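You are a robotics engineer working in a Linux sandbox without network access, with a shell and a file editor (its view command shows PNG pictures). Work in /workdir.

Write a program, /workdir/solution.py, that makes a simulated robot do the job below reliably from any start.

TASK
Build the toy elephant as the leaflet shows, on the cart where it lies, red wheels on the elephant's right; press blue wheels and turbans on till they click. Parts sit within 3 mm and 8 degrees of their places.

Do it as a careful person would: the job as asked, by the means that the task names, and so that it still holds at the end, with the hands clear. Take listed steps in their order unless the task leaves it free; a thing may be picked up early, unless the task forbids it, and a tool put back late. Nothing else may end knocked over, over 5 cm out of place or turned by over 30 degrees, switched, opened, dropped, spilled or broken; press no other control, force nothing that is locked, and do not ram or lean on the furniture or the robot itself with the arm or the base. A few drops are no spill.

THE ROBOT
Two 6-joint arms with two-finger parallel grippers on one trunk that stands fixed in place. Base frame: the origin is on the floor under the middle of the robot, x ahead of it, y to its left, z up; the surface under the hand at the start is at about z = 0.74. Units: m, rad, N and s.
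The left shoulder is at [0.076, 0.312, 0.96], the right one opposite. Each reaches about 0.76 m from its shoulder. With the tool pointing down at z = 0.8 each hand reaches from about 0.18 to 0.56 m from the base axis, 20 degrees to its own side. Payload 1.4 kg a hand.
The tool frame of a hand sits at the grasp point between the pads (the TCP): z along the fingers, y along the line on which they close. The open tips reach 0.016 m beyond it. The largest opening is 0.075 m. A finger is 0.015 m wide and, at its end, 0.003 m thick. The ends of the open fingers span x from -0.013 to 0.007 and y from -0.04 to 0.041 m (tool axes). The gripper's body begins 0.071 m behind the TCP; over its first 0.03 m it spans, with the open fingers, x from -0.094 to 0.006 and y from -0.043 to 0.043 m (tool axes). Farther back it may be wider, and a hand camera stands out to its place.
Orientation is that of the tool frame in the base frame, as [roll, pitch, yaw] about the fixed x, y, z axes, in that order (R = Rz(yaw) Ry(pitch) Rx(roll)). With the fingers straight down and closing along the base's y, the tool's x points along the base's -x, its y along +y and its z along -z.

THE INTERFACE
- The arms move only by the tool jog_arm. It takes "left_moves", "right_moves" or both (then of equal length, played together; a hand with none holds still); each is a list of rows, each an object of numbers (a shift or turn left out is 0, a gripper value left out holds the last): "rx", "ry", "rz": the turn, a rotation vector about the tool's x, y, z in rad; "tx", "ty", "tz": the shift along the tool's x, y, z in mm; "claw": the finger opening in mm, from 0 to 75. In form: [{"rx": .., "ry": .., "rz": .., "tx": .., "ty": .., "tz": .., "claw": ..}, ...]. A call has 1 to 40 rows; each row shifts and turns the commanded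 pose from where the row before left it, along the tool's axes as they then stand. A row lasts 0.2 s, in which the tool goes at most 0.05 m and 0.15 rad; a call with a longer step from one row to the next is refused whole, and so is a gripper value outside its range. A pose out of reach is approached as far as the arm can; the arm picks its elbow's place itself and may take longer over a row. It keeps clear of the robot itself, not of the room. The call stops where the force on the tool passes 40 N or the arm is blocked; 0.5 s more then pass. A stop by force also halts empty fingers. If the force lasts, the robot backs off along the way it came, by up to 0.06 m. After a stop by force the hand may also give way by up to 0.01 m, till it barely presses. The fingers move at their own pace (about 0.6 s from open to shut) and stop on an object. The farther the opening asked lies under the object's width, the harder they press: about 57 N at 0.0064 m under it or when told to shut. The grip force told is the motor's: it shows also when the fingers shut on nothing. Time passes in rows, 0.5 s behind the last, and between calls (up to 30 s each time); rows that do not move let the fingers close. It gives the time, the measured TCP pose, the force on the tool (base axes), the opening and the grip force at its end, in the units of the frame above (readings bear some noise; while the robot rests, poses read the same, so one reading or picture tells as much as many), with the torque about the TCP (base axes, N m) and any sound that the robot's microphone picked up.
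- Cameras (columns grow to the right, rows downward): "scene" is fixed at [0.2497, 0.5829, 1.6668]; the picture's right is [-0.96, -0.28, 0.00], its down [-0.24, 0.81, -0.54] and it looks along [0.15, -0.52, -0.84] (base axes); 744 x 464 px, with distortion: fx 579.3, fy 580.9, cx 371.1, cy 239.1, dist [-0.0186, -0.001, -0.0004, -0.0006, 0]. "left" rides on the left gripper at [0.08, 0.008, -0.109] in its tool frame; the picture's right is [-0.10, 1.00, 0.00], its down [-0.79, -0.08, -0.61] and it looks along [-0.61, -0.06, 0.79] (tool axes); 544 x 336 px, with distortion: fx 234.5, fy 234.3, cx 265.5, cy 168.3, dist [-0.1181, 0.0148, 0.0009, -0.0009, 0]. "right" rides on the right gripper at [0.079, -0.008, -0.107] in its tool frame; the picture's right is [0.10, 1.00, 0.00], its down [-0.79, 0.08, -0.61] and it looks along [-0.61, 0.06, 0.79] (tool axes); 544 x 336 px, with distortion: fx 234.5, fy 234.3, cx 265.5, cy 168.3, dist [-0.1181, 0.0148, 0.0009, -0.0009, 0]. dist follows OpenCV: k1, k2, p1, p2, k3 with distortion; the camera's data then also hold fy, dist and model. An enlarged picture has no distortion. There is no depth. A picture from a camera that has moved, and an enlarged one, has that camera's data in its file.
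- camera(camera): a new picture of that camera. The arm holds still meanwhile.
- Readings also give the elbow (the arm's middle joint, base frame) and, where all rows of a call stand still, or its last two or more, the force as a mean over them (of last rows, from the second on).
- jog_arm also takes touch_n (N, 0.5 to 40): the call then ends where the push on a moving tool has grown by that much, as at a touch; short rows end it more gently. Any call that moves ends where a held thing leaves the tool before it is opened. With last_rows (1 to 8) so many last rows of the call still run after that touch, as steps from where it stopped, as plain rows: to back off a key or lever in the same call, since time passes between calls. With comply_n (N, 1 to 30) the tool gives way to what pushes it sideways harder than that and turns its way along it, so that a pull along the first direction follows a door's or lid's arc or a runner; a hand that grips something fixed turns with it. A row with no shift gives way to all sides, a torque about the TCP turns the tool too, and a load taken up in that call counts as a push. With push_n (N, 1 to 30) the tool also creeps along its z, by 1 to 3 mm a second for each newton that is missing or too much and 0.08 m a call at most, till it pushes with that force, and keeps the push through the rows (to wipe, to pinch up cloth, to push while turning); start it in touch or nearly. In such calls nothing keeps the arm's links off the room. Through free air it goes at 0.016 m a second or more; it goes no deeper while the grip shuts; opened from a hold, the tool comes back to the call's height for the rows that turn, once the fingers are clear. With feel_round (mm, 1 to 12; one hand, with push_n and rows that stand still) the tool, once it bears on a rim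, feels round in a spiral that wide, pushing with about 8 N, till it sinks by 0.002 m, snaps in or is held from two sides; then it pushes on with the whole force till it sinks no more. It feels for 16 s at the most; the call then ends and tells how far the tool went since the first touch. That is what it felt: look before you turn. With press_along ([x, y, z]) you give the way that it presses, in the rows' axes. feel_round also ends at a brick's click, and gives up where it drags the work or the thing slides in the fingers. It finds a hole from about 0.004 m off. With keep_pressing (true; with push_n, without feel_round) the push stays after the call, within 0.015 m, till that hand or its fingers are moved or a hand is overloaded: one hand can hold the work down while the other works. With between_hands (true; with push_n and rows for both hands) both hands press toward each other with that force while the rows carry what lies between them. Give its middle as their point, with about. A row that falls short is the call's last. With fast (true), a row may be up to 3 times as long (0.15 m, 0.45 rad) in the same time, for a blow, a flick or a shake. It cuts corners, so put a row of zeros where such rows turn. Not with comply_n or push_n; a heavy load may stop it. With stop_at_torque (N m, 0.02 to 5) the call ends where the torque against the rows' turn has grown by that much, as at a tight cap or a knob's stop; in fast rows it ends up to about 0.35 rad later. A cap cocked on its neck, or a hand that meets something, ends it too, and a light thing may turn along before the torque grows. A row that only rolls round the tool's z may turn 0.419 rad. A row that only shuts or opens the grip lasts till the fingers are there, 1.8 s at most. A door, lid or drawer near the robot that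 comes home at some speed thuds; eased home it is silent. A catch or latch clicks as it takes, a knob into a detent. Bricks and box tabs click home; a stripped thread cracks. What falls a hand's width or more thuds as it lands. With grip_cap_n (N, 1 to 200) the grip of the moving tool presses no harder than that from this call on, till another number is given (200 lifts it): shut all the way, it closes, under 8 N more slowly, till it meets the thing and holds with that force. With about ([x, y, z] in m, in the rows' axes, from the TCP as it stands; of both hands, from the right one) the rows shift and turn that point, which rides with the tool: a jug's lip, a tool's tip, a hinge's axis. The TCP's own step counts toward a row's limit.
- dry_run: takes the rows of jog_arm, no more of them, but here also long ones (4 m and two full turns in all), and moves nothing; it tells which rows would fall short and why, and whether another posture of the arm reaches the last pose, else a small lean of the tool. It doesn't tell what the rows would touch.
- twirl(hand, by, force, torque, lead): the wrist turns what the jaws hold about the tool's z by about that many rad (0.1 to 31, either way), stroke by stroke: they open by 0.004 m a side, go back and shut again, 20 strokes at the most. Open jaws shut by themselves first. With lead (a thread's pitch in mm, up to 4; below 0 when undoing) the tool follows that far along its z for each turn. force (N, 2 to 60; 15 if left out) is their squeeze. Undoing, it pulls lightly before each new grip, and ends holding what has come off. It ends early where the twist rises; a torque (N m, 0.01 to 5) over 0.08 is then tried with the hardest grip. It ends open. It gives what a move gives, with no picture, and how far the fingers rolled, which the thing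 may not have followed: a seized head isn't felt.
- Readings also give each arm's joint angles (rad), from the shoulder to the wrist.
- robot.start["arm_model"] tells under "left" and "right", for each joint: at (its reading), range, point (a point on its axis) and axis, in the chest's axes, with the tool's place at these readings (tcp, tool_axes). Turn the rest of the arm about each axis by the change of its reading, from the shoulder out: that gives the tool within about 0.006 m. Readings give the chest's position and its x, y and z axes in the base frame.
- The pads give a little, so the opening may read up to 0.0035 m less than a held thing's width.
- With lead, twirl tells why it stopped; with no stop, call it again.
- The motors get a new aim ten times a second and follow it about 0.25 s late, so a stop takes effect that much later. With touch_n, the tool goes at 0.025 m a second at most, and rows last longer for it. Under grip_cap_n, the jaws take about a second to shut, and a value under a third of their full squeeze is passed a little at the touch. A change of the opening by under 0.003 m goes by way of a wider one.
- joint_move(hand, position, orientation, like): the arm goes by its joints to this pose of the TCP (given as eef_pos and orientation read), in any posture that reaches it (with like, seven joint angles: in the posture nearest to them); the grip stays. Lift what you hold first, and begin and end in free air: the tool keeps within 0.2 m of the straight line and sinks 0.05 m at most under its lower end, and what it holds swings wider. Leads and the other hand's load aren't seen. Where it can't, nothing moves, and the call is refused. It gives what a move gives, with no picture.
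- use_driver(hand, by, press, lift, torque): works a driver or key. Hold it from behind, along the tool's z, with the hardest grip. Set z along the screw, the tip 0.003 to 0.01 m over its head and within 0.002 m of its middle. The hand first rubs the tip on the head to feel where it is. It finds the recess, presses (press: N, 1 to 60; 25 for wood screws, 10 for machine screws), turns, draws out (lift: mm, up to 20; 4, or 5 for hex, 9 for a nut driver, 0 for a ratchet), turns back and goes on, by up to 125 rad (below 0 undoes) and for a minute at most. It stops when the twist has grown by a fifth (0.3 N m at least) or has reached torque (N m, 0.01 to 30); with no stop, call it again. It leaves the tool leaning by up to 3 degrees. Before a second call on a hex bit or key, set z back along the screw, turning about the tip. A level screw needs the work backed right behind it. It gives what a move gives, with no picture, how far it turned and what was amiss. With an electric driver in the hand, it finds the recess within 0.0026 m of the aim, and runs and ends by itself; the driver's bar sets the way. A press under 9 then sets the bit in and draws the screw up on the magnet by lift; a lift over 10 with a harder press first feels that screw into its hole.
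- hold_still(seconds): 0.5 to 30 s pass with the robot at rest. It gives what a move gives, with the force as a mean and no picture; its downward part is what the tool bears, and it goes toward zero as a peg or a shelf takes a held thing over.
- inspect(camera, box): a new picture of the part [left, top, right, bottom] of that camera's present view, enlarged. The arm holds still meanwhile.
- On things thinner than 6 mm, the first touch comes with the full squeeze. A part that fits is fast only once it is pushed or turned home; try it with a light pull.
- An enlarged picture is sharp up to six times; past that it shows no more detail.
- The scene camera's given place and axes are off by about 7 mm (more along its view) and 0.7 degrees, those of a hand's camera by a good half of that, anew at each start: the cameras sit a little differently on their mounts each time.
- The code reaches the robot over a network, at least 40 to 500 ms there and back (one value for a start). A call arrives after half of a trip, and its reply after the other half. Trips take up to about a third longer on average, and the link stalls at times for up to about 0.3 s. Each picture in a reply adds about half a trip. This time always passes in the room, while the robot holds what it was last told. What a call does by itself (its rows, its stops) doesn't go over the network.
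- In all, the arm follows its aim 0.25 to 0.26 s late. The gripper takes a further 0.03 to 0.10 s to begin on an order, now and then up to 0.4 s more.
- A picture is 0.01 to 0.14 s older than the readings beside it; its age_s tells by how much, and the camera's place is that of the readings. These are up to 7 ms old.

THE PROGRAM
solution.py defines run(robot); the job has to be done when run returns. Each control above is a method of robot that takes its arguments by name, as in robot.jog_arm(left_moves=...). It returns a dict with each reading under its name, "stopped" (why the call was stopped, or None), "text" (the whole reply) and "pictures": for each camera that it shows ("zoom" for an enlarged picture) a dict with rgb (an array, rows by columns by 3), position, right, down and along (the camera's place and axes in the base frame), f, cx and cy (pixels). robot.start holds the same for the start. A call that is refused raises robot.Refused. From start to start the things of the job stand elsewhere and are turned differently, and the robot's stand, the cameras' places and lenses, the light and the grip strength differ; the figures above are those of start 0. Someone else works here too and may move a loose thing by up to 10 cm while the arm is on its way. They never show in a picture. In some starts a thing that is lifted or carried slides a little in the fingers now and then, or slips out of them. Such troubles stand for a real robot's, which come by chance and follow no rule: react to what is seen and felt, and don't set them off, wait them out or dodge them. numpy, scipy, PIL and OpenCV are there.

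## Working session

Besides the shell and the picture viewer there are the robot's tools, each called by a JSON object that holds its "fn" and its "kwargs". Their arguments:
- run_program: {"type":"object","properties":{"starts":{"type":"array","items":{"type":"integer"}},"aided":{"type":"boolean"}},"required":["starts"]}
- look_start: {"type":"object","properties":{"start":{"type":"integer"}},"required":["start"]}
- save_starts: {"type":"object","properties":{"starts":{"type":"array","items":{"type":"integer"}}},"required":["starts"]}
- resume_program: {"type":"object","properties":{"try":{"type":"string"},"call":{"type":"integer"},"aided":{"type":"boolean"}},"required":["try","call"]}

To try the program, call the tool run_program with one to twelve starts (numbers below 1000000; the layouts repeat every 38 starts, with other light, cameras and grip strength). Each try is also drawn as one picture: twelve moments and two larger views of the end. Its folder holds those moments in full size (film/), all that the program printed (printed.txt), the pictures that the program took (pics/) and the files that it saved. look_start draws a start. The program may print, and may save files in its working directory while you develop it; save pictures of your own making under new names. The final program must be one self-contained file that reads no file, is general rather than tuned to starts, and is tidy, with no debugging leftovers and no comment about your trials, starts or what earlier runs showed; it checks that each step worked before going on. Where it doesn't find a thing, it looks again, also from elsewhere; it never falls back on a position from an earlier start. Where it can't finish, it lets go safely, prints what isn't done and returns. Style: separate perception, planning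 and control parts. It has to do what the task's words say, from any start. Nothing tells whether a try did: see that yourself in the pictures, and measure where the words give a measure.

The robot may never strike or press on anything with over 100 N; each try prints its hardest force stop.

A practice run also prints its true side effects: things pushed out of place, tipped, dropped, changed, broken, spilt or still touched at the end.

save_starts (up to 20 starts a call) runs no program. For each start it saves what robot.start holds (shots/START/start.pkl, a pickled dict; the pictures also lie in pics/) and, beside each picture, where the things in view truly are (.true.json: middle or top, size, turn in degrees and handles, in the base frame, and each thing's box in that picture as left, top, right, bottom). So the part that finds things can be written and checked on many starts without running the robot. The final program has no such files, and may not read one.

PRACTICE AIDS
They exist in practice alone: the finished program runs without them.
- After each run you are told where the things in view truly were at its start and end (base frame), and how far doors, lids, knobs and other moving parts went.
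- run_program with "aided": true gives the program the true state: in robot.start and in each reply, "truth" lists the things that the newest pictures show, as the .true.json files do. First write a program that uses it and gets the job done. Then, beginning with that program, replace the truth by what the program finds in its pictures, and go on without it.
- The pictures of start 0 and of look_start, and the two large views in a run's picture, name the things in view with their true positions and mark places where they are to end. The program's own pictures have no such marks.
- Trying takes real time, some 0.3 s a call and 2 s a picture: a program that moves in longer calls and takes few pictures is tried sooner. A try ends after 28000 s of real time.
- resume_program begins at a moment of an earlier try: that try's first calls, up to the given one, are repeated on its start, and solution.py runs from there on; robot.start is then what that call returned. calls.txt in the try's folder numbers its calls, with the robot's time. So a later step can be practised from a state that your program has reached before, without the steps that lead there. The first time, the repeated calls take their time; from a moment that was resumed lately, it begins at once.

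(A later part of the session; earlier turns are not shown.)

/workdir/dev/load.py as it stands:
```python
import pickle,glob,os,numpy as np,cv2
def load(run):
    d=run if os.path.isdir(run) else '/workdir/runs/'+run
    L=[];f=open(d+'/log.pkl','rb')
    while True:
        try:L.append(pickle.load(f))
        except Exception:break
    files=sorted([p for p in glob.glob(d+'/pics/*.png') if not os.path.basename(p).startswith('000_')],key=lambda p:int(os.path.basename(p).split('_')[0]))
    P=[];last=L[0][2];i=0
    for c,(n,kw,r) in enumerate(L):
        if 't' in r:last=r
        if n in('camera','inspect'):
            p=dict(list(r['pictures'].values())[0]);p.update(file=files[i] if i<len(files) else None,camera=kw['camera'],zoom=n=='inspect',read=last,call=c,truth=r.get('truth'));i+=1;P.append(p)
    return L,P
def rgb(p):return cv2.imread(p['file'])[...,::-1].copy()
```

```bash
cd /workdir && cat src/f_world.py src/e_belief.py
```

```text
# ======================================================================
# Perception: the hands, the cameras and the parts, and how to find them
# ======================================================================

SEEN = 0.48
ON_TABLE = variances((1, 1, 0.05), (0.1, 0.1, 3))
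SLIGHTLY = variances(0.15, 0.2)


def camera_pose(data):
    u, _, v = np.linalg.svd(np.column_stack([data["right"], data["down"], data["along"]]))
    return pose(1000 * np.array(data["position"]), u @ v)


def tool_reading(reply, hand):
    return pose(1000 * np.array(reply[hand + "_eef_pos"]),
                Rotation.from_euler("xyz", reply[hand + "_orientation"]).as_matrix())


class Body(list):
    """(shape, pose) pairs; `misread` takes them to where the robot's own readings put them."""

    def __init__(self, pieces, misread=pose()):
        super().__init__(pieces)
        self.misread = misread


class Camera(Frame):
    def __init__(self, robot, name, belief, T, covariance, parent=None):
        super().__init__(belief, T, covariance, parent)
        self.robot, self.name = robot, name
        self.first = Picture(robot.start["pictures"][name], self)

    def shoot(self):
        return Picture(self.robot.camera(camera=self.name)["pictures"][self.name], self)

    def box(self, point, radius):
        """The part of the view that holds this ball, or None if it lies outside."""
        seen, size = apply(inv(self.pose), point), self.first.size
        middle = self.first.project(seen)
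        if seen[2] < 30 or not self.first.contains(middle):
            return None
        half = np.clip(radius * self.first.focal[0] / seen[2] / size[1], 1 / 12, 1 / 2) * size
        middle = np.clip(middle, half, size - half)
        return [int(round(v)) for v in (*(middle - half), *(middle + half))]

    def zoom(self, point, radius):
        box = self.box(point, radius)
        return box and Picture(self.robot.inspect(camera=self.name, box=box)["pictures"]["zoom"], self)


class Hand(Frame):
    """The true tool frame of an arm, with all that rides on it; `engaged` is its stance while it is close to the work."""

    def __init__(self, robot, name, belief):
        self.name, self.kinematics = name, Kinematics(name)
        self.linkage = Linkage(belief, self.kinematics)
        super().__init__(belief, pose((0.4, 0, -1)), variances(0.4, 0.1), self.linkage, hand_shape(SIDE[name]))
        mount = inv(tool_reading(robot.start, name)) @ camera_pose(robot.start["pictures"][name])
        self.camera = Camera(robot, name, belief, mount, variances(3.2, 0.25), self)
        self.fingers = [Fixed(pose(), self, shape) for shape in FINGERS.values()]
        self.links = [Fixed(pose(), None, shape) for shape in LINKS]
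        self.opening, self.held, self.engaged = 75.0, None, None

    def read(self, q, sense, opening):
        self.linkage.read(q, sense)
        self.opening = opening
        for finger, side in zip(self.fingers, FINGERS):
            finger.T = pose(side * opening / 2 * Y)
        for link, T in zip(self.links, self.link_poses(q)):
            link.T = T

    def joints(self, T):
        """About what the joints read when the tool is truly at this pose, or at each of these."""
        errors = self.linkage.errors
        return self.kinematics.inverse(inv(self.linkage.base(errors)) @ T @ inv(self.T)) - errors[:6]

    def exact_joints(self, T):
        q, linkage = self.joints(T), self.linkage
        return q + linkage.errors[:6] - linkage.bend(linkage.errors, self.kinematics.gravity(q)) - linkage.slack

    def tool_at(self, q):
        errors = self.linkage.errors
        return self.linkage.base(errors) @ self.kinematics.forward(q + errors[:6]) @ self.T

    def margin(self, T):
        return self.kinematics.margin(self.joints(T))

    def link_poses(self, q):
        errors = self.linkage.errors
        base, (_, points, axes) = self.linkage.base(errors), self.kinematics.chain(q + errors[:6])
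        return [base @ pose(a, tool_axes(b - a, axes[1])) for a, b in zip(points[1:4], points[2:5])]

    def body(self, T, opening, laden=False):
        """The fingers, the hand, the arm's links and, if `laden`, the held part, with the tool at T."""
        q = self.joints(T)
        fingers = [(shape, T @ pose(side * opening / 2 * Y)) for side, shape in FINGERS.items()]
        load = [(self.held.kind.hulls, T @ self.held.T)] if laden and self.held else []
        return Body([*fingers, (self.shape, T), *zip(LINKS, self.link_poses(q)), *load], self.kinematics.forward(q) @ inv(T))


class Holder(Fixed):
    def __init__(self, bench, shape):
        super().__init__(pose(), bench, shape)
        self.points = surface_points(shape, 4)


class Part(Frame):
    def __init__(self, belief, kind, parent, T=None, covariance=ON_TABLE):
        super().__init__(belief, pose() if T is None else T, covariance, parent, kind.shape)
        self.kind, self.points, self.known, self.site = kind, kind.points, T is not None, None

    @property
    def centre(self):
        return apply(self.pose, self.kind.centre)


class World:
    """All that is believed about the room. The frame `bench` carries the holders and whatever lies on the table."""

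    def __init__(self, robot):
        belief = self.belief = Belief()
        self.hands = {name: Hand(robot, name, belief) for name in HANDS}
        self.scene = Camera(robot, "scene", belief, camera_pose(robot.start["pictures"]["scene"]), variances(7, 0.6))
        self.bench = Frame(belief, pose(), variances(0, 0))
        self.holders = [Holder(self.bench, shape) for shape in holder_shapes()]
        self.cart = Part(belief, CART, self.bench, pose(), variances((0.5, 0.5, 0.05), (0.05, 0.05, 0.4)))
        self.parts = [Part(belief, kind, self.bench, T, variances((0.5, 0.5, 0.2), 0.7)) for kind, T in RACKED]
        self.parts += [Part(belief, kind, self.bench) for kind in LOOSE_KINDS]
        self.leaflet = Frame(belief, pose((220, -10, 0)), variances((25, 60, 1), (0, 0.3, 5)), self.bench, [LEAFLET])
        self.screens = [self.leaflet, Fixed(pose(), None, TRUNK)]

    def things(self):
        roots = [part for part in (self.cart, *self.parts) if part.known and part.site is None]
        return [*self.holders, *(kin for part in roots for kin in self.family(part))]

    def present(self):
        arms = [frame for hand in self.hands.values() for frame in (hand, *hand.fingers, *hand.links)]
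        return [*self.things(), *self.screens, *arms]

    def other(self, hand):
        return next(other for other in self.hands.values() if other is not hand)

    def part_at(self, site):
        """The part that fills a site; the cart is the base of all, and what has clicked goes with its base."""
        if site is None:
            return self.cart
        base = self.part_at(site.base)
        return next((part for part in self.parts if part.parent is base and (part.site is site or site.clicks)), None)

    def unfit(self, part):
        """Counts a part as a spare one again."""
        part.hand_to(self.bench, 4 * SLIGHTLY)
        part.site = None

    def lose(self, part):
        """Counts a part as missing, and with it all that merely stood on it."""
        for child in self.parts:
            if child.parent is part and not child.site.clicks:
                self.lose(child)
        self.unfit(part)
        part.known = False

    def lies_loose(self, thing):
        return thing in self.parts and thing.parent is self.bench and thing.kind in LOOSE_KINDS

    def free_racks(self, kind):
        return [T for racked, T in RACKED if racked is kind and all(
            norm(gap(part.pose, self.bench.pose @ T)[:3]) > 30
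            for part in self.parts if part.known and part.parent is self.bench)]

    def goal(self, site):
        """Where the part of a site belongs, as the toy stands now."""
        base = self.part_at(site.base)
        return (self.goal(site.base) if base is None else base.pose) @ site.T

    def stage(self, picture):
        stage = Stage(picture, picture.mount.pose, [(frame.shape, frame.pose) for frame in self.present()])
        if picture.gain is None:
            stage.expose()
        return stage

    def in_sight(self, camera, part):
        """The share of a part that a camera should see."""
        if camera.box(part.centre, 1) is None:
            return 0.0
        points, present = part.kind.points, self.present()
        rays = unit(apply(part.pose, points[::len(points) // 40]) - camera.pose[:3, 3])
        stage = Stage(None, camera.pose, [(frame.shape, frame.pose) for frame in present])
        return float(np.mean(stage.cast(rays)[0] == present.index(part)))

    def family(self, part):
        """A part with all that has been fitted to it."""
        return [part, *(kin for child in self.parts if child.parent is part for kin in self.family(child))]

    def fit(self, pictures, sought=()):
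        """Fits all known things; the sought ones may be well off, and are searched for in the first picture."""
        things = self.things()
        steady = [thing for thing in things if thing not in sought and not isinstance(thing.parent, Hand)]
        searches = [(picture, steady) for picture in pictures] + [(pictures[0], sought)]
        return self.belief.fit(pictures, self.present(), things, searches)

    def observe(self, pictures):
        fit = self.fit(pictures)
        if any(o.support > SEEN and len(o.points) > 25 for _, o, _ in fit.views):
            self.belief.adopt(fit)
        return fit

    def follow(self, part, pictures, strays):
        """Refits a part, allowing it the least of these covariances that explains the pictures; is it there?"""
        if not pictures:
            return False
        prior, family, fits = self.belief.P.copy(), self.family(part), []
        for stray in strays:
            part.loosen(stray)
            fit = self.fit(pictures, family)
            self.belief.P = prior.copy()
            if not fits or fit.support(*family) > fits[-1].support(*family) + 0.03:
                fits.append(fit)
        if fits[-1].best_support(part) < SEEN:
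            return False
        self.belief.adopt(fits[-1])
        return True

    def find_bench(self, picture):
        """Searches a picture for the cart and the racks around it."""
        spots, rated = np.array(list(product(np.arange(-50, 50, 8), repeat=2))), []
        for middle in product(np.arange(300, 601, 100), np.arange(-200, 301, 100)):
            self.bench.put(pose((*middle, TABLE)), variances(0, 0), None)
            picture.gain = None
            outlines = self.stage(picture).outlines(range(len(self.things()))).values()
            steps = np.c_[spots, np.zeros((len(spots), 4))]
            scores = sum((o.rate(steps, o.T[:3, 3], 2 + 3 * o.scale, 30) for o in outlines), np.zeros(len(steps)))
            rated.append((scores.max(), *(middle + spots[scores.argmax()])))
        for _, x, y in sorted(rated, reverse=True)[:3]:
            self.bench.put(pose((x, y, TABLE)), variances((12, 12, 1), (0.1, 0.1, 2)), None)
            picture.gain = None
            fit = self.fit([picture])
            if fit.support(*self.things()) > SEEN and fit.count(*self.things()) > 150:
                self.belief.adopt(fit)
                return True
        return False

    def align(self, frames, picture):
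        """Searches a picture for frames that move as one, and refits them alone; were they found?"""
        fit = self.belief.fit([picture], self.present(), frames, [(picture, frames)])
        if fit.support(*frames) > SEEN:
            self.belief.adopt(fit)
        return fit.support(*frames) > SEEN

    def patches(self, picture, kind):
        """Patches of a kind's paint that no known thing explains: (place on the bench, rays), likeliest first."""
        stage, eye = self.stage(picture), picture.mount.pose[:3, 3]
        tint = np.max([picture.tinted(paint) for paint in kind.paints], 0)
        rows, columns = np.nonzero(tint)
        rays = picture.sight(np.c_[columns, rows])
        height = apply(self.bench.pose @ kind.rests[0][0], kind.centre)[2]
        distances = (height - eye[2]) / np.minimum(rays[:, 2], -0.01)
        spots = apply(inv(self.bench.pose), eye + rays * distances[:, None])[:, :2]
        free = ((WORK_AREA[0] < spots) & (spots < WORK_AREA[1])).all(1)
        free[free] = stage.cast(rays[free])[0] < 0
        mask = np.zeros(tint.shape, np.uint8)
        mask[rows[free], columns[free]] = 1
        mask &= cv2.blur(mask.astype(np.float32), (3, 3)) > 0.5
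        labels = (cv2.connectedComponents(cv2.dilate(mask, np.ones((5, 5))))[1] * mask)[rows, columns]
        found = []
        for label in np.flatnonzero(np.bincount(labels, minlength=1)[1:] >= 8) + 1:
            i = np.flatnonzero(labels == label)
            size = norm(distances[i]) / picture.focal[0] / kind.radius
            if 0.2 < size < 3.5:
                thin, long = np.linalg.eigvalsh(np.cov(rows[i], columns[i])) + 0.1
                merit = 3 * tint[rows[i], columns[i]].mean() - abs(np.log(size)) - 0.3 * np.log(long / thin)
                found.append((merit, spots[i].mean(0), rays[i[::len(i) // 60 + 1]]))
        return [(spot, rays) for _, spot, rays in sorted(found, key=lambda item: -item[0])]

    def guesses(self, part, picture, spot, rests):
        """Poses on the bench near a spot in which the part would best fit a picture, with their scores."""
        self.stage(picture)
        kind, bench, rated = part.kind, self.bench.pose, []
        near = [(thing.shape, thing.pose) for thing in self.present()]
        reach = 3 + 0.2 * kind.radius
        for rest, period in rests:
            for yaw in np.arange(0, period - 0.01, 22.5 * DEG):
                T = bench @ pose((*spot, 0), rz(yaw)) @ rest
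                outline = Stage(picture, picture.mount.pose, [(part.shape, T), *near]).outlines([0], 80).get(0)
                if outline is not None and len(outline.points) > 25:
                    pivot = apply(T, kind.centre)
                    spin = 10 if period > 1 else 0
                    step, score = best_nudge([outline], pivot, variances((reach, reach, 0), (0, 0, spin)), 120)
                    rated.append((score, inv(bench) @ shifted(turn(step[3:], pivot) @ T, step[:3])))
        return sorted(rated, key=lambda item: -item[0])

    def find(self, part, picture, rests, most=4):
        """Looks for a part in a wide picture, and makes sure of it in an enlarged one."""
        camera, kind = picture.mount, part.kind
        part.known = False
        for spot, rays in self.patches(picture, kind)[:most]:
            close = camera.zoom(apply(self.bench.pose @ pose((*spot, 0)) @ rests[0][0], kind.centre), kind.radius + 20)
            tried = []
            for score, T in self.guesses(part, close, spot, rests)[:3] if close else ():
                if score > 0.2:
                    part.put(T, 4 * ON_TABLE, self.bench)
                    part.known = True
                    if np.mean(self.stage(picture).cast(rays)[0] >= 0) > 0.55:
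                        tried.append((self.fit([close]), T))
                    part.known = False
            fit, T = max(tried, key=lambda item: item[0].best_support(part), default=(None, None))
            if fit is not None and fit.best_support(part) > SEEN:
                part.put(T, 4 * ON_TABLE, self.bench)
                part.known = True
                self.belief.adopt(fit)
                return True
        return False


# ======================================================================
# Perception: one Gaussian belief over cameras, arms and parts
# ======================================================================

def variances(shift, angle):
    """A pose covariance from spreads in mm and degrees (one number each, or one for each axis)."""
    return np.diag(np.r_[np.ones(3) * shift, np.ones(3) * angle * DEG] ** 2)


def both_turned(R):
    M = np.zeros((6, 6))
    M[:3, :3] = M[3:, 3:] = R
    return M


class Fixed:
    """Something whose pose in its parent is known."""

    def __init__(self, T, parent=None, shape=None):
        self.T, self.parent, self.shape = T, parent, shape

    def locate(self, x):
        """The pose in the base frame for the correction x, and its derivative."""
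        return self.mounted(self.T, x)[:2]

    def mounted(self, T, x):
        if self.parent is None:
            return T, np.zeros((6, len(x))), np.eye(3)
        above, J = self.parent.locate(x)
        T = above @ T
        return T, carry(T[:3, 3] - above[:3, 3]) @ J, above[:3, :3]

    @property
    def pose(self):
        return self.T if self.parent is None else self.parent.pose @ self.T


class Frame(Fixed):
    """Something whose pose in its parent is being estimated."""

    def __init__(self, belief, T, covariance, parent=None, shape=None):
        super().__init__(T, parent, shape)
        self.belief, self.slots = belief, belief.enrol(self, covariance)

    def put(self, T, covariance, parent):
        self.T, self.parent = T, parent
        self.belief.reset(self.slots, covariance)

    def hand_to(self, parent, covariance):
        """Makes it ride on another frame from where it is now."""
        self.put(inv(parent.pose) @ self.pose, covariance, parent)

    def loosen(self, covariance):
        self.belief.P[self.slots, self.slots] += covariance

    def locate(self, x):
        T, J, axes = self.mounted(nudged(self.T, x[self.slots]), x)
        J[:, self.slots] = both_turned(axes)
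        return T, J

    def accept(self, x):
        self.T = nudged(self.T, x[self.slots])


class Linkage:
    """The end of an arm: where its joints are read to be, corrected by the errors being estimated.

    These are, six numbers each: the joints' offsets, the pose of the arm's base, the joints' give under load,
    and their play, which changes with every move.
    """

    LIKELY = np.r_[np.zeros(9), np.array([0, -0.85, 0, 0, 0.04, 0.03, 0.3, 0.4, 0]) * DEG, np.zeros(6)]
    SPREAD = np.r_[np.array([0.6, 0.6, 0.7, 2.3, 1.6, 2.5]) * DEG, 9, 3, 3,
                   np.array([0.25, 0.35, 0.1, 0, 0.02, 0.08, 0.15, 0.2, 0, 0.06, 0.035, 0.045, 0.08, 0.08, 0.08]) * DEG]
    BACKLASH = np.array([0.11, 0.02, 0, 0.02, 0.03, 0.04]) * DEG
    DROOP = np.array([0, 0, 0, 0.08, 0.1, 0]) * DEG

    def __init__(self, belief, kinematics):
        self.belief, self.kinematics = belief, kinematics
        self.errors, self.slots = self.LIKELY.copy(), belief.enrol(self, np.diag(self.SPREAD ** 2))
        self.q, self.load, self.slack, self.memo = np.zeros(6), np.zeros(6), np.zeros(6), None

    def read(self, q, sense):
        """Takes new joint readings; `sense` tells which way each joint last turned."""
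        kept = np.exp(-np.abs(q - self.q).max() / DEG)
        play = np.arange(self.slots.stop - 6, self.slots.stop)
        self.errors[18:] *= kept
        self.belief.P[play] *= kept
        self.belief.P[:, play] *= kept
        self.belief.P[play, play] += (1 - kept ** 2) * self.SPREAD[18:] ** 2
        self.q, self.load, self.slack, self.memo = q, self.kinematics.gravity(q), -self.BACKLASH * sense, None

    def base(self, errors):
        return shifted(turn(errors[9:12], self.kinematics.base), errors[6:9])

    def bend(self, errors, load):
        return errors[:6] + errors[12:18] * load + errors[18:] + self.DROOP * np.tanh(load / 0.05)

    def evaluate(self, errors):
        if self.memo is None or not np.array_equal(self.memo[0], errors):
            q, base = self.q + self.slack + self.bend(errors, self.load), self.base(errors)
            T, J = base @ self.kinematics.forward(q), both_turned(base[:3, :3]) @ self.kinematics.jacobian(q)
            self.memo = errors.copy(), T, np.hstack([J, carry(T[:3, 3] - self.kinematics.base), J * self.load, J])
        return self.memo[1:]

    def locate(self, x):
        J = np.zeros((6, len(x)))
        T, J[:, self.slots] = self.evaluate(self.errors + x[self.slots])
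        return T, J

    def accept(self, x):
        self.errors = self.errors + x[self.slots]

    @property
    def pose(self):
        return self.evaluate(self.errors)[0]


class Belief:
    """An iterated Kalman filter whose measurements are the edges of known shapes in pictures."""

    def __init__(self):
        self.P, self.members = np.zeros((0, 0)), []

    def enrol(self, member, covariance):
        slots = slice(len(self.P), len(self.P) + len(covariance))
        self.members.append(member)
        self.P = np.pad(self.P, (0, len(covariance)))
        self.reset(slots, covariance)
        return slots

    def reset(self, slots, covariance):
        self.P[slots], self.P[:, slots] = 0, 0
        self.P[slots, slots] = covariance

    def between(self, frame, other, x=None):
        """Both poses, and how `frame` moves as seen from `other` (in base axes) with the correction."""
        x = np.zeros(len(self.P)) if x is None else x
        (T, J), (eye, eye_J) = frame.locate(x), other.locate(x)
        return T, eye, J - carry(T[:3, 3] - eye[:3, 3]) @ eye_J

    def doubt(self, frame, other):
        J = self.between(frame, other)[2]
        return J @ self.P @ J.T

    def solve(self, x, factors):
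        """The best correction and its covariance, given (derivative, information, gradient) triples at x."""
        H = sum(J.T @ info @ J for J, info, _ in factors)
        b = sum(J.T @ pull for J, _, pull in factors) + H @ x
        used = np.flatnonzero(H.any(0))
        gain = self.P[:, used] @ np.linalg.inv(np.eye(len(used)) + H[np.ix_(used, used)] @ self.P[np.ix_(used, used)])
        P = self.P - gain @ H[used] @ self.P
        return gain @ b[used], (P + P.T) / 2

    def predict(self, pictures, present, wanted, x):
        """(frame, outline, derivative) for each of the wanted frames that each picture should show."""
        placed = [(frame.shape, frame.locate(x)[0]) for frame in present]
        indices = [present.index(frame) for frame in wanted]
        views = []
        for picture in pictures:
            for i, outline in Stage(picture, picture.mount.locate(x)[0], placed).outlines(indices).items():
                views.append((present[i], outline, self.between(present[i], picture.mount, x)[2]))
        return views

    def roughly(self, picture, present, group, x, P):
        """A factor from a coarse search for a group of frames that move as one, or None if not called for."""
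        views = self.predict([picture], present, group, x)
        if not views:
            return None
        _, main, J = max(views, key=lambda view: len(view[1].points))
        if main.doubt(J @ P @ J.T) < max(2.5, 1.2 * main.scale):
            return None
        pivot = main.T[:3, 3]
        step, score = best_nudge([o for _, o, _ in views], pivot, J @ P @ J.T)
        slopes = np.vstack([o.jacobian @ carry(o.T[:3, 3] - pivot) / (1.5 + 0.5 * o.scale) for _, o, _ in views])
        info = 6 * slopes.T @ slopes / len(slopes)
        return (J, info, info @ (step + J @ x)) if score > 0.12 else None

    def fit(self, pictures, present, wanted, searches=()):
        """Fits the pictures without changing the belief; `searches` lists (picture, frames) for coarse searches."""
        x, P, hints, views = np.zeros(len(self.P)), self.P, [], []
        for picture, group in searches:
            hint = self.roughly(picture, present, group, x, P)
            if hint is not None:
                hints.append(hint)
                x, P = self.solve(0 * x, hints)
        for _ in range(4):
            views = self.predict(pictures, present, wanted, x)
            if not views:
                return Fit(0 * x, self.P.copy(), views)
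            start, widths = x, [min(o.doubt(J @ P @ J.T), 10) + o.noise for _, o, J in views]
            for (_, o, _), width in zip(views, widths):
                o.search(3 * width + 2)
            for shrink in (1.5, 1, 0.7, 0.45, 0.3, 0.2, 0.1):
                x, P = self.solve(x, [(J, *o.evidence(J @ (x - start), shrink * width))
                                      for (_, o, J), width in zip(views, widths)])
            moved = np.outer(x - start, x - start)
            if max(o.doubt(J @ moved @ J.T) / (1 + 0.5 * o.scale) for _, o, J in views) < 1.5:
                break
            P = P + 0.1 * moved
        sound = [(J, *o.evidence(J @ (x - start), 0)) for _, o, J in views if o.support > 0.38]
        return Fit(*self.solve(x, sound), views) if sound else Fit(0 * x, self.P.copy(), views)

    def adopt(self, fit):
        self.P = fit.P
        for member in self.members:
            member.accept(fit.x)


class Fit:
    def __init__(self, x, P, views):
        self.x, self.P, self.views = x, P, views

    def outlines(self, *frames):
        return [o for frame, o, _ in self.views if frame in frames]

    def count(self, *frames):
        return sum(len(o.points) for o in self.outlines(*frames))

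    def support(self, *frames):
        """The share of these frames' predicted edges that the pictures bear out."""
        return sum(o.support * len(o.points) for o in self.outlines(*frames)) / max(self.count(*frames), 1)

    def best_support(self, frame):
        """The same for the one picture that bears the frame out best."""
        return max((o.support / (1 + 5 / len(o.points)) for o in self.outlines(frame)), default=0)
```

```bash
cd /workdir && cat src/c_shapes.py; cat dev/snap.py dev/hooks.py dev/tr.sh
```

```text
# ======================================================================
# The kit: shapes of the parts and of the holders screwed to the table
# ======================================================================

def holder_shapes():
    """The cradle and the three racks, measured from the middle of the cradle's foot."""
    cradle = [block(0, 0, 134.1, 59.4, 0, 39, "brown")]
    for side in (-1, 1):
        cradle += [block(0, 34.2 * side, 59.6, 11.5, 0, 48.4, "brown"),
                   block(0, 49.8 * side, 59.6, 20, 0, 5.3, "brown")]
    axle_rack = [block(-75, 200.1, 139.8, 111.8, 0, 11.5, "brown",
                       [oblong(x, 238, 42.6, 15.1) for x in (-115, -35)])]
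    for x in (-115, -35):
        fork = [(-11.9, 12), (11.9, 12), (11.9, 29.8), (5.8, 29.8), (5.8, 22), (-5.8, 22), (-5.8, 29.8), (-11.9, 29.8)]
        axle_rack.append(cutout([np.add(fork, (x, 0))], 178.1, 188, "brown"))
    wheel_rack = [block(-75.1, -150, 139.8, 39.8, 0, 11.5, "brown",
                        [oblong(x, -150, 42.6, 15.1) for x in (-115, -35)])]
    ear_rack = [block(100.1, -215.2, 35.8, 149.8, 0, 15.4, "brown",
                      [oblong(100, -187, 8.4, 80), circle(100, -270.4, 5.1)])]
    return cradle, axle_rack, wheel_rack, ear_rack


def cart_shape():
    pockets = [oblong(33.2 * end, 0, 27.8, 29.7) for end in (-1, 1)]
    holes = [circle(113.1 * end, 0, 10.2) for end in (-1, 1)]
    shape = [block(0, 0, 256, 59.8, *layer) for layer in
             ((39, 43.1, "pine"), (43.1, 47.4, "pine", holes), (47.4, 53.1, "pine", holes + pockets))]
    for x in (-80.1, 80.1):
        shape.append(cutout([oblong(x, 30.2, 25.5, 22), circle(x, 27.8, 6.6, 16)], -29.9, 29.9, "pine"))
        shape.append(cutout([circle(x, 27.8, 6.8, 16)], -28.8, 28.8, "pine"))
        shape.append(cutout([circle(x, 27.8, 5.7, 16)], -28.9, 28.9, "black"))
    return shape


def wheel_shape(paint, hub):
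    face = [(11.9, 6.5, "yellow"), (16, 6.5, paint), (22.1, 6.5), (23.7, 4.9)]
    back = [(23.7, 4.9), (22.1, 6.5), (16, 6.5, "yellow"), (11.9, 6.5, paint), (hub, 6.5), (hub, -6.5)]
    return Lathe([(hub, -6.5, paint)] + [(r, -z, *rest) for r, z, *rest in face] + back)


def axle_shape():
    return [wheel_shape("red", 5.2),
            Lathe([(0, -6.5, "beech"), (5.2, -6.5), (5.2, 68.7), (3.5, 70.7), (3.5, 81), (2.6, 82.5), (0, 82.5)])]


def figure_shape(paint, peg):
    body = [(0, 0, paint), (8, 0), (8.8, 1), (8.8, 14.6, "yellow"), (8.8, 17.8, paint), (8.8, 20.8),
            (7.4, 25.5), (5.1, 28.5)]
    head = [(7.9 * np.cos(a), 35.7 + 7.9 * np.sin(a), "beech") for a in np.arange(-54, 91, 18) * DEG]
    if peg:
        head = head[:-2] + [(3.2, 43.3), (3.2, 46.5), (2.3, 47.4), (0, 47.4)]
    return [Lathe(body + head)]


def turban_shape():
    return [Lathe([(0, 5, "orange"), (3.2, 5), (3.2, 0), (8.6, 0), (10.4, 2.5), (10.4, 4.8, "white"),
                   (10.4, 7.4, "orange"), (10.4, 10.4), (8, 13.5), (4, 15.6), (0, 16)])]


def parasol_shape():
    return [Lathe([(0, 0, "beech"), (3, 0), (4, 1), (4, 70)]),
            Lathe([(0, 70, "yellow"), (27.9, 70), (27.9, 74.1, "orange"), (19.8, 82.1), (17, 83.5),
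                   (7, 88), (7, 100), (4.5, 102.7), (0, 102.7)])]


def elephant_shape():
    """Its origin lies on the ground between the feet; the trunk points along +x."""
    side = [(-45.7, 0), (-20.4, 0), (-20.4, 24), (-17.1, 29.5), (-12, 31.4), (12, 31.4), (17.1, 29.5), (20.4, 24), (20.4, 0),
            (45.7, 0), (45.7, 43), (49, 45.9), (64, 47.9), (70, 52.7), (72.5, 50), (72.2, 30), (74.6, 24),
            (81, 18.5), (87, 18), (94.2, 24), (95.5, 28), (90.5, 29.2), (86.5, 27.2), (84.3, 31),
            (84, 38), (93.3, 77), (91, 83), (84.4, 94), (81, 98.9), (74, 101.5), (54.1, 101.5),
            (54.1, 77.3), (46.1, 77.3), (46.1, 101.5), (38.3, 99.6), (32.4, 87.4), (-37, 87.4), (-42.5, 85.5),
            (-49.9, 74), (-53.7, 67), (-45.7, 34)]
    peg = np.vstack([np.c_[oblong(-4, 0, width, width), np.full(4, z)]
                     for width, z in ((9.1, 87), (9.1, 100.4), (6.8, 101.9))])
    tusk = [(62.3, 62.1), (66.2, 54.6), (80, 51.7), (89.8, 57.5), (77.9, 57.6)]
    return [cutout([side], -13.9, 13.9, "grey"), Hull(peg, "beech"), cutout([tusk], -14.1, 14.1, "white"),
            cutout([circle(74.1, 81.8, 4.3, 12)], -14.1, 14.1, "white"),
            cutout([circle(74.1, 81.8, 2.1, 12)], -14.2, 14.2, "black")]


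def ears_shape():
    half = [(14.9, 26.4), (14.9, 8.8), (21, 0), (31, 0), (38.5, 7), (42.3, 17), (45, 30), (46, 40),
            (42.9, 47.5), (36, 51.6), (29, 54.1), (21, 51.9), (10, 49.2), (4, 49.5)]
    return [cutout([half + [(-x, z) for x, z in half[::-1]]], -3.4, 3.4, "pink")]


def saddle_shape():
    half = [(14.7, 34.4), (14.7, 0), (19.5, 0), (19.5, 34.4)]
    walls = [Prism([np.multiply(half, (side, 1))], -26.9, 26.9, "red", pose(R=np.column_stack([Y, Z, X])))
             for side in (-1, 1)]
    return [block(0, 0, 53.8, 39, 34.4, 39.2, "red", [oblong(0, 0, 9.8, 9.8)])] + walls


def seat_shape():
    holes = [circle(-22.5, 0, 9.4), circle(22.5, 0, 9.4), circle(0, 0, 4.3, 16)]
    return [block(0, 0, 69.6, 33.7, 0, 8, "yellow", [oblong(0, 0, 10.4, 10.4)]),
            block(0, 0, 69.6, 33.7, 8, 9.7, "yellow"), block(0, 0, 69.6, 33.7, 9.7, 21.4, "yellow", holes)]


def finger_shape(side):
    """One finger in the tool's axes, its pad on the plane y = 0: the tip, the root and the slide."""
    tip = [(5, 0, 16), (5.8, 1.9, 16), (-6.3, 0, 16), (-6.3, 1.9, 16), (6.5, 0, 14), (6.4, 2.5, 14)]
    neck = [(6, 0.7, -10), (6.5, 6.4, -10), (-28.5, 0.5, -10), (-29, 6.5, -10)]
    root = [(6.5, 3.6, -50), (7.4, 21.7, -50), (-69, 3.8, -50), (-69, 23.6, -50)]
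    slide = box_corners((-94, 2, -67), (5, 23, -50))
    return [Hull(np.multiply(points, (1, side, 1)), padding=padding)
            for points, padding in ((tip + neck, 0), (neck + root, 0), (slide, 3))]


def hand_shape(side):
    """The palm, the motors behind it and the camera on its rod, in the tool's axes."""
    camera = apply(pose((80, 8 * side, -109), ry(-37.5 * DEG)), box_corners((-16, -16, -27), (16, 16, -1)))
    return [*PALM, rod((-44, 0, -90), (-44, 0, -198), 33), Hull(camera, padding=4), rod((-30, 0, -110), (88, 8 * side, -122), 9)]


PALM = [Hull(box_corners((-94, -43, -92), (6, 43, -64)), padding=3)]
HAND_EXTREMES = np.array([(5.5, 0, 16), (-6.3, 0, 16), (105, 0, -118), (93, 0, -100),
                          *product((-94, 5), (-25, 25), [-50]), *product((-94, 5), (-43, 43), [-64]), (-44, 0, -200)])
FINGERS = {side: finger_shape(side) for side in (-1, 1)}
LINKS = [[rod(60 * Z, 294 * Z, 41, "white")],
         [rod(-30 * Z, 282 * Z, 41, "white"), Hull(box_corners((-54, -30, -30), (54, 68, 110)), padding=4)],
         [rod(-30 * Z, 104 * Z, 41), rod((0, 0, 68), (0, 102, 68), 38)]]
TRUNK = [Hull(box_corners((-90, -450, 790), (168, 450, 858))), rod((-40, 0, 850), (-40, 0, 1600), 55),
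         *(rod((60, 300 * side, 850), (60, 300 * side, 1005), 74) for side in (-1, 1))]
LEAFLET = Hull(box_corners((0, -210, 0), (2, 210, 297)) @ ry(30 * DEG).T + 11 * Z, "paper")
LEAFLET_STAND = Hull(np.vstack([LEAFLET.corners, box_corners((-6, -210, 0), (190, 210, 1))]), padding=4)
NEIGHBOURS = [Hull(box_corners(*box)) for box in (
    ((-115, -470, 0), (-55, -408, 22)), ((-190, -800, 0), (300, -445, 66)), ((-190, 445, 0), (300, 800, 50)))]
NEIGHBOURS += [Hull(LEAFLET_STAND.corners + (195, 700 * side, 0)) for side in (-1, 1)]
WORK_AREA = np.array([(-240, -440), (340, 430)])
SPARE_AREA = np.array([(-212, -400), (252, 402)])


class Kind:
    """What is known of one sort of part.

    turns: how many turns about its z leave it looking the same (ROUND for a turned part).
    rests: the directions that point down when it lies on the table, the usual one first.
    pinches: (point, closing axis, width, cost) for each way that the fingers may close on it.
    """

    def __init__(self, name, shape, paints, turns, rests, pinches):
        self.name, self.shape, self.pinches = name, shape, pinches
        self.paints = [PAINT[paint] for paint in paints.split()]
        self.round = turns == ROUND
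        self.symmetries = np.array([pose(R=rz(2 * np.pi * i / turns)) for i in range(turns)])
        self.points = surface_points(shape, 3)
        self.hulls = [Hull(solid.corners) for solid in shape]
        self.centre = (self.points.min(0) + self.points.max(0)) / 2
        if self.round:
            self.centre[:2] = 0
        self.radius = np.linalg.norm(self.points - self.centre, axis=1).max()
        self.rests = [self.resting(unit(down)) for down in rests]

    def nearest(self, T, other):
        """Of the poses that look the same as T, the one nearest to another."""
        R = T[:3, :3].T @ other[:3, :3]
        angle, period = np.arctan2(R[1, 0] - R[0, 1], R[0, 0] + R[1, 1]), 2 * np.pi / len(self.symmetries)
        return T @ pose(R=rz(angle if self.round else period * np.round(angle / period)))

    def rest_like(self, T):
        """The way of resting that is nearest to this pose."""
        return max(self.rests, key=lambda rest: ((T @ self.symmetries)[:, 2, :3] @ rest[0][2, :3]).max())

    def resting(self, down):
        """Its pose on the table with its centre over the origin, and the angle after which that pose repeats."""
        R = np.eye(3) if down[2] < -0.999 else pointing(-down).T
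        period = 2 * np.pi / (len(self.symmetries) if abs(down[2]) > 0.999 else 1)
        return pose(np.r_[-(R @ self.centre)[:2], -(self.points @ R[2]).min()], R), period


ROUND = 24
FIGURE_PINCHES = [(18 * Z, X, 17.6, 0), (9 * Z, X, 17.6, 0.3)]
CART = Kind("cart", cart_shape(), "pine", 2, [], [])
AXLE = Kind("axle", axle_shape(), "red", ROUND, [(0.966, 0, 0.26), -Z],
            [(16 * X, Z, 13, 0), (-3 * Z, X, 47.4, 2.5), (25 * Z, X, 10.4, 1)])
WHEEL = Kind("wheel", [wheel_shape("blue", 3.8)], "blue", ROUND, [-Z, X],
             [(z * Z, X, 47.4, cost) for z, cost in ((0, 0), (2.5, 0.1), (4.9, 0.3))])
ELEPHANT = Kind("elephant", elephant_shape(), "grey", 1, [-Z, Y, -Y],
                [((15, 0, 68), Y, 27.8, 0), ((-20, 0, 68), Y, 27.8, 1), ((65, 0, 78), Y, 27.8, 1),
                 ((-4, 0, 95), X, 9.1, 2), ((33, 0, 10), X, 25.3, 2)])
EARS = Kind("ears", ears_shape(), "pink", 2, [Y],
            [((0, 0, 40), Y, 6.8, 0), ((28, 0, 40), Y, 6.8, 0), ((36, 0, 34), Y, 6.8, 0.2),
             ((30, 0, 17), X, 27.5, 1), ((28, 0, 27), Z, 54, 1)])
SADDLE = Kind("saddle", saddle_shape(), "red", 2, [-Z, Z, Y, X],
              [(30 * Z, Y, 39, 0), (36 * Z, X, 53.8, 0.8), (12 * Z, Y, 39, 1), ((0, 17, 20), X, 53.8, 1)])
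SEAT = Kind("seat", seat_shape(), "yellow", 2, [-Z, Z, Y, X],
            [(13 * Z, Y, 33.7, 0), ((20, 0, 13), Y, 33.7, 0.8), (11 * Z, Z, 21.4, 1), (13 * Z, X, 69.6, 2)])
RIDER = Kind("rider", figure_shape("blue", True), "blue", ROUND, [-Z, X], FIGURE_PINCHES)
GUARD = Kind("guard", figure_shape("green", False), "green", ROUND, [-Z, X], FIGURE_PINCHES)
TURBAN = Kind("turban", turban_shape(), "orange", ROUND, [-Z, X, Z], [(7 * Z, X, 20.8, 0), (8.5 * Z, X, 20.8, 0.4)])
PARASOL = Kind("parasol", parasol_shape(), "orange yellow", ROUND, [(0.777, 0, 0.629), (0.945, 0, -0.327)],
               [(26 * Z, X, 8, 0), (48 * Z, X, 8, 0), (72 * Z, X, 55.8, 0.5), (95 * Z, X, 14, 0.3)])
LOOSE_KINDS = (PARASOL, ELEPHANT, SADDLE, SEAT, RIDER, RIDER, GUARD, GUARD, TURBAN, TURBAN)

ACROSS = rx(np.pi / 2)
RACKED = [(AXLE, pose((x, 238, 27.6), ACROSS)) for x in (-115, -35)]
RACKED += [(WHEEL, pose((x, -150, 27.6), ACROSS)) for x in (-115, -35)]
RACKED += [(EARS, pose((100, -187, 4), rz(np.pi / 2)))]


class Site:
    """A place in the toy: a part of this kind belongs at the pose T on the part at the site `base`.

    It goes in along `way`, by `depth` from where its point `lead` could first touch (both in its own axes).
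    `play` is how far (mm, degrees) it can shift there, and `clicks` says that it has to be pressed home.
    It is let go `short` of its place where a finger would be caught.
    """

    def __init__(self, name, kind, base, T, depth, play, way=-Z, lead=0, clicks=False, short=0):
        self.name, self.kind, self.base, self.T, self.short = name, kind, base, T, short
        self.depth, self.play, self.way, self.lead, self.clicks = depth, play, way, lead * Z, clicks


def leaflet_steps():
    """The sites in the leaflet's order. The elephant faces the robot, which puts the red wheels on its right."""
    ends = (("front", -1), ("rear", 1))
    axles = [Site(f"{end} axle", AXLE, None, pose((80.1 * s, 37, 27.6), ACROSS), 75.5, ((0.6, 1, 0.6), 0.5), Z, 82.5,
                  short=13) for end, s in ends]
    wheels = [Site(f"{end} blue wheel", WHEEL, axle, pose(76.3 * Z), 12.7, (0.3, 1), lead=-6.5, clicks=True)
              for (end, _), axle in zip(ends, axles)]
    elephant = Site("elephant", ELEPHANT, None, pose(47.9 * Z, rz(np.pi)), 5.7, (0.7, 0.6))
    ears = Site("ears", EARS, elephant, pose((50.1, 0, 52.1), rz(np.pi / 2)), 49.5, (0.6, 1.5), lead=26.4)
    saddle = Site("saddle", SADDLE, elephant, pose((-4, 0, 54.4)), 34.5, (0.4, 1), lead=15)
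    seat = Site("seat", SEAT, elephant, pose((-4, 0, 94.2)), 8.5, (0.4, 2))
    riders = [Site(f"{end} rider", RIDER, seat, pose((-22.5 * s, 0, 9.9)), 12, (0.4, 0.7)) for end, s in ends[::-1]]
    turbans = [Site(f"{end} turban", TURBAN, rider, pose(42 * Z), 6, (0.3, 2), clicks=True)
               for (end, _), rider in zip(ends[::-1], riders)]
    parasol = Site("parasol", PARASOL, seat, pose(9.9 * Z), 12, (0.3, 2))
    guards = [Site(f"{end} guard", GUARD, None, pose((113.1 * s, 0, 43.2)), 10.2, (0.6, 0.7)) for end, s in ends[::-1]]
    return [*axles, *wheels, elephant, ears, saddle, seat, *riders, *turbans, parasol, *guards]


SITES = leaflet_steps()
from off import *
import gzip
exec(open('/workdir/dev/state.py').read())
class Replay:
    def __init__(s,run):
        s.dir='/workdir/runs/'+run;L,P=load(run);s.P={p['call']:p for p in P};s.L=L
        s.start=dict(L[0][2]);s.start['pictures']={k:dict(v,rgb=cv2.imread(f'{s.dir}/pics/000_{k}.png')[...,::-1]) for k,v in s.start['pictures'].items()}
        s.w=World(s);s.calls=sorted(int(f[-7:-3]) for f in glob.glob(s.dir+'/snap/s*'))
    def pic(s,c):
        p=s.P[c];return Picture(dict(p,rgb=rgb(p)),s.w.scene if p['camera']=='scene' else s.w.hands[p['camera']].camera)
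    def at(s,c,kind='s'):
        d=pickle.load(gzip.open(f'{s.dir}/snap/{kind}{c:04d}.gz'));set_state(s.w,d['world']);s.d=d
        if kind=='s':return s.w.belief.members[d['part']],[s.pic(k) for k in d['calls']],d['strays']
def sheet(w,pics,part=None,sc=1,raw=False):
    views=w.belief.predict(pics,w.present(),[part] if part else w.things(),np.zeros(len(w.belief.P)))
    for f,o,J in views:o.search(3);o.evidence(np.zeros(6),0)
    return [im for p in pics for im in ([overlay(p,[],sc)] if raw else [])+[overlay(p,views,sc)]]
def grid(ims,cols,h=336,w=544):
    ims=[cv2.resize(i,(w,h),interpolation=cv2.INTER_AREA) for i in ims]
    while len(ims)%cols:ims.append(0*ims[0])
    save('/workdir/tmp/v.png',np.vstack([np.hstack(ims[i:i+cols]) for i in range(0,len(ims),cols)]))
def pose_at(r,c):
    """belief of the last snapshot before c, arms as read at c"""
    r.at(max(k for k in r.calls if k<=c));w=r.w
    rep=next(r.L[j][2] for j in range(c,0,-1) if 'left_eef_pos' in r.L[j][2])
    for h in w.hands.values():h.read(h.kinematics.inverse(tool_reading(rep,h.name)),np.zeros(6),1e3*rep[h.name+'_gripper_width'])
    return w

import time as _time, traceback as _tb, functools as _ft
np.set_printoptions(precision=1, suppress=True, linewidth=200)
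class _G: depth=0; calls=0; t=0; truth=[]; n=0; b=None; t0=_time.time(); pics=True; last=None
_G.out=open('trace.txt','w')
def _say(*a): print(f'[{_G.calls}]'+' '*_G.depth,*a,flush=True,file=_G.out)
_print=print
def print(*a,**k):
    if not k:_say('##',*a)
    else:_print(*a,**k)
def _name(a):
    if isinstance(a,Part): return a.kind.name
    if isinstance(a,(Hand,Site,Camera)): return a.name
    if isinstance(a,Stance): return f'<{a.hand.name} c{a.cost:.1f} z{a.tool[:3,2].round(2).tolist()} x{a.tool[:3,0]} at{a.tool[:3,3]} o{a.opening:.0f}{" askew"*int(a.askew)}>'
    if isinstance(a,Transfer): return f'<{a.part.kind.name} {a.cost:.1f} to {a.place.site.name if a.place.site else a.place.T[:3,3]}>'
    if isinstance(a,(bool,np.bool_,int,float,type(None))): return f'{a:.1f}' if isinstance(a,float) else str(a)
    return '.'
def _trace(cls,name,after=None,before=True):
    f=getattr(cls,name)
    def g(self,*a,**k):
        if before:_say(name,*map(_name,a))
        _G.depth+=1
        try:r=f(self,*a,**k)
        finally:_G.depth-=1
        if after:
            s=after(self,r,*a)
            if s is not None:_say(f' {name} ->',s)
        return r
    setattr(cls,name,g)
_TN={'axle':'axle','wheel':'blue wheel','elephant':'wooden elephant'}
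def _err(p):
    c=[np.array(t['centre'])*1e3 for t in _G.truth if 'centre' in t and t['name'].endswith(_TN.get(p.kind.name,p.kind.name))]
    return min((p.centre-x for x in c),key=norm) if c else ''
def _sheet(tag,w,pictures):
    if not _G.pics or not pictures:return
    views=w.belief.predict(pictures,w.present(),w.things()+[f for h in w.hands.values() for f in (h,*h.fingers)],np.zeros(len(w.belief.P)));ims=[]
    for pic in pictures:
        im=np.clip(pic.rgb,0,255).astype(np.uint8).copy()
        for f,o,J in views:
            if o.picture is pic:
                o.search(3);o.evidence(np.zeros(6),0)
                for u,k in zip(o.pixels,o.weights):cv2.circle(im,tuple(int(v) for v in np.round(u*16)),14,(0,255,0) if k>.5 else (255,0,255),-1,cv2.LINE_AA,4)
        ims.append(cv2.resize(im,(im.shape[1]*380//im.shape[0],380),interpolation=cv2.INTER_AREA))
    _G.n+=1;cv2.imwrite(f'v{_G.calls:04d}_{tag}.jpg',np.hstack(ims)[...,::-1],[1,88])
_fit=World.fit
def _fit2(self,*a,**k):
    _G.last=_fit(self,*a,**k);_G.fits.append(_G.last);del _G.fits[:-3];return _G.last
_G.fits=[];World.fit=_fit2
def _followed(w,r,p,pics,strays):
    _sheet(p.kind.name,w,pics)
    d=np.sqrt(np.abs(np.diag(w.belief.doubt(p,w.bench))))
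    return f"{p.kind.name} {r} "+' / '.join(' '.join(f'{o.picture.mount.name[0]}{o.support:.2f}x{len(o.points)}' for o in f.outlines(p)) for f in _G.fits[-len(strays):])+f' err{_err(p)} sd{d[:3].round(2).tolist()}'+(f' inhand{p.T[:3,3]}{p.T[:3,2].round(3).tolist()} w{p.parent.opening:.1f}' if isinstance(p.parent,Hand) else '')
def _observed(w,r,pics):
    _sheet('obs',w,pics);return f'{pics[0].mount.name} {r.support(*w.things()):.2f}x{r.count(*w.things())} cart{_err(w.cart)}'
def _state(i,r,*a):
    m=i.miss();return f'{_name(r)} {a[0]:.1f} d={i.distance():.1f} lat{m-i.way*(m@i.way)} F{np.array(_G.reply[i.hand.name+"_contact_force"])}'
_follow=World.follow
def _follow2(w,p,pics,strays,**k):
    if pics:_dump(f's{_G.calls:04d}',dict(world=get_state(w),part=w.belief.members.index(p),calls=[q.call for q in pics],strays=strays,truth=_G.truth))
    return _follow(w,p,pics,strays,**k)
World.follow=_follow2
_pinit=Picture.__init__
def _pinit2(s,*a):_pinit(s,*a);s.call=_G.calls
Picture.__init__=_pinit2
def _dump(n,d):
    import gzip,os
    os.makedirs('snap',exist_ok=True);_pk.dump(d,gzip.open(f'snap/{n}.gz','wb',1))
_advance=Builder.advance
def _advance2(b,site):
    _dump(f'a{_G.calls:04d}',dict(world=get_state(b.world),arms={h.name:{k:v for k,v in vars(a).items() if isinstance(v,np.ndarray)} for h,a in b.drive.arms.items()}))
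    _say('ADVANCE',site.name,f't={_G.reply["t"]:.0f} real={_time.time()-_G.t0:.0f} cpu={_time.process_time():.0f}');return _advance(b,site)
Builder.advance=_advance2
_trace(World,'follow',_followed,False);_trace(World,'observe',_observed,False)
_trace(World,'find',lambda w,r,p,pic,*a:f'{p.kind.name} {r} {pic.mount.name} {_err(p) if r else ""} {p.centre if r else ""} up{p.pose[2,2]:.2f}',False)
_trace(World,'align',lambda w,r,fr,pic:f'{r} {pic.mount.name} {pic.mount.T[:3,3]} leaflet {w.leaflet.T[:3,3]}',False)
_trace(Planner,'next_carry',lambda s,r,*a:_name(r))
_trace(Planner,'path',lambda s,r,*a:None if r else 'NO PATH',False)
_trace(Lookout,'view',lambda s,r,h,p,*a:f'{h.name} {r} {h.camera.pose[:3,3]-p}',False)
for _n in ('take','bring','set_down','insert','back'):_trace(Fitter,_n)
for _n in ('settle','feed','stir','lean'):_trace(Insertion,_n,_state,False)
def _sits(b,r,site):
    if p:=b.world.part_at(site):
        m=gap(p.pose,p.kind.nearest(b.world.goal(site),p.pose));return f'{site.name} {b.misfit(site):.2f} {m[:3]} {m[3:]/DEG}'
    return 'LOST'
_trace(Builder,'inspect',_sits,False);_trace(Fitter,'put_back')
class _Spy(Logged):
    def _w(s,n,kw,r):
        Logged._w(s,n,kw,r);_G.calls+=n!='start'
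        if r.get('truth') and (n in('camera','inspect')):_G.truth=r['truth']+[t for t in _G.truth if t['name'] not in {u['name'] for u in r['truth']}]
        if 't' in r:_G.reply=r
        for l in r['text'].split('\n'):
            if not l.startswith(('left_','right_','t:','chest','truth','taken','left joints','right joints')) and 'of its own' not in l:_say('!!',l[:300])
_run=run
def run(robot):
    try:_run(_Spy(robot))
    except Exception:_say('EXC',_tb.format_exc()[-500:])
    _print(*[l for l in open('trace.txt') if '##' in l or 'EXC' in l][-6:],end='',sep='');_say('END robot time',_G.reply['t'],'cpu',round(_time.process_time()))
#!/bin/bash
# tr.sh RUN from to [width]
awk -v a=$2 -v b=$3 '/^\[/{n=substr($1,2)+0; if(n>=a&&n<=b)print}' /workdir/runs/$1/trace.txt | sed -E "s/ +/ /g; s/\[ /[/g" | cut -c1-${4:-200}
```

```bash
cd /workdir && ls runs | tail -30; dev/tr.sh 023_start16 725 765 220 2>/dev/null || ls runs; cat dev/calls.py dev/moves.py
```

```text
022_start0
022_start10
022_start17
022_start2
022_start4
022_start5
022_start8
022_start9
023_start1
023_start11
023_start12
023_start13
023_start14
023_start15
023_start16
023_start18
023_start3
023_start6
023_start7
023_start8
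[730] follow -> guard True l0.60x74 r0.77x88 s0.76x94 / l0.59x76 r0.80x88 s0.76x94 err[3.5 0.6 -0.1] sd[0.17, 0.19, 0.16]
[730] inspect -> rear guard 0.15 [-0.4 0.2 -0. ] [0.1 0. -0. ]
[730] ADVANCE front guard t=1113 real=1472 cpu=162
[731] next_carry front guard None .
[731] next_carry -> <guard 1.2 to front guard>
[731] take guard <right c0.0 z[-0.0, 0.02, -1.0] x[0.2 -1. -0. ] at[294. -236.5 768.1] o36>
[735] follow -> guard True r0.86x94 r0.64x59 / r0.85x93 r0.65x60 err[3.8 0.3 -0.5] sd[0.24, 0.2, 0.11]
[738] follow -> guard True r0.81x104 / r0.84x104 err[4.6 -0.5 -0.3] sd[0.56, 0.5, 0.24]
[743] follow -> guard True r0.85x85 / r0.83x84 err[4.3 -0. -0. ] sd[0.57, 0.51, 0.51] inhand[-0.3 0. 28.7][-0.001, 0.004, -1.0] w16.3
[743] bring <guard 1.2 to front guard>
[745] follow -> guard False r0.85x85 / r0.83x84 err[-219.5 4.5 22.3] sd[0.62, 0.55, 0.59] inhand[-0.3 0. 28.7][-0.001, 0.004, -1.0] w16.1
[745] ## Setback at the front guard: the guard isn't seen in the hand
[747] put_back right
[747] follow -> guard False r0.84x104 / r0.85x85 / r0.83x84 err[-218.4 5.1 24.3] sd[0.62, 0.55, 0.59] inhand[-0.3 0. 28.7][-0.001, 0.004, -1.0] w16.1
[748] !! heard: thud, thud
[757] follow -> axle False / err[2.8 1.1 0.4] sd[0.6, 1.01, 0.61]
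[758] view -> left True [-177.2 4.4 176.9]
[761] follow -> axle True l0.87x37 s0.89x160 l0.74x20 / l0.83x38 s0.89x160 l0.73x19 err[2.9 1. 0.3] sd[0.12, 0.13, 0.16]
[761] inspect -> front axle 0.12 [-0.2 -0.2 -0.1] [0.2 0. 0.7]
[762] follow -> axle True s0.88x160 / s0.89x160 err[2.8 0.7 0.5] sd[0.26, 0.54, 0.45]
[762] inspect -> rear axle 0.16 [-0.3 0.5 0.1] [0.2 0. 0.3]
[763] follow -> wheel True l0.77x60 / l0.84x64 err[6.9 -1. -3.9] sd[0.98, 0.46, 1.05]
[764] view -> left True [-160. -1. 157.7]
from load import *
import sys
np.set_printoptions(precision=1,suppress=True,linewidth=200)
L,P=load(sys.argv[1]);h=sys.argv[2]
for c in range(int(sys.argv[3]),int(sys.argv[4])+1):
    n,kw,r=L[c]
    if n=='jog_arm' and h+'_moves' in kw:
        rows=kw[h+'_moves']
        print(c,len(rows),np.array([sum(x.get(k,0) for x in rows) for k in('tx','ty','tz')]),np.array(r[h+'_eef_pos'])*1e3,np.degrees(r[h+'_joint angles'] if h+'_joint angles' in r else r[h+'_joints'])[[0,1,3,4,5,6]],r[h+'_contact_force'],r[h+'_gripper_width'],[ (t['centre'],t.get('yaw'),t.get('tilt')) for t in r.get('truth') or [] if len(sys.argv)>5 and sys.argv[5] in t['name']])
from load import *
import sys
L,P=load(sys.argv[1]);seen={}
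for c,(n,kw,r) in enumerate(L):
    for t in r.get('truth') or []:
        if 'centre' in t and sys.argv[2] in t['name']:
            k=(tuple(t['centre']),t.get('yaw'),t.get('tilt'))
            seen.setdefault(k,[]).append(c)
a,b=(int(sys.argv[3]),int(sys.argv[4])) if len(sys.argv)>3 else (0,1e9)
for k,v in seen.items():
    if v[-1]>=a and v[0]<=b:print(v[0],v[-1],k)
```

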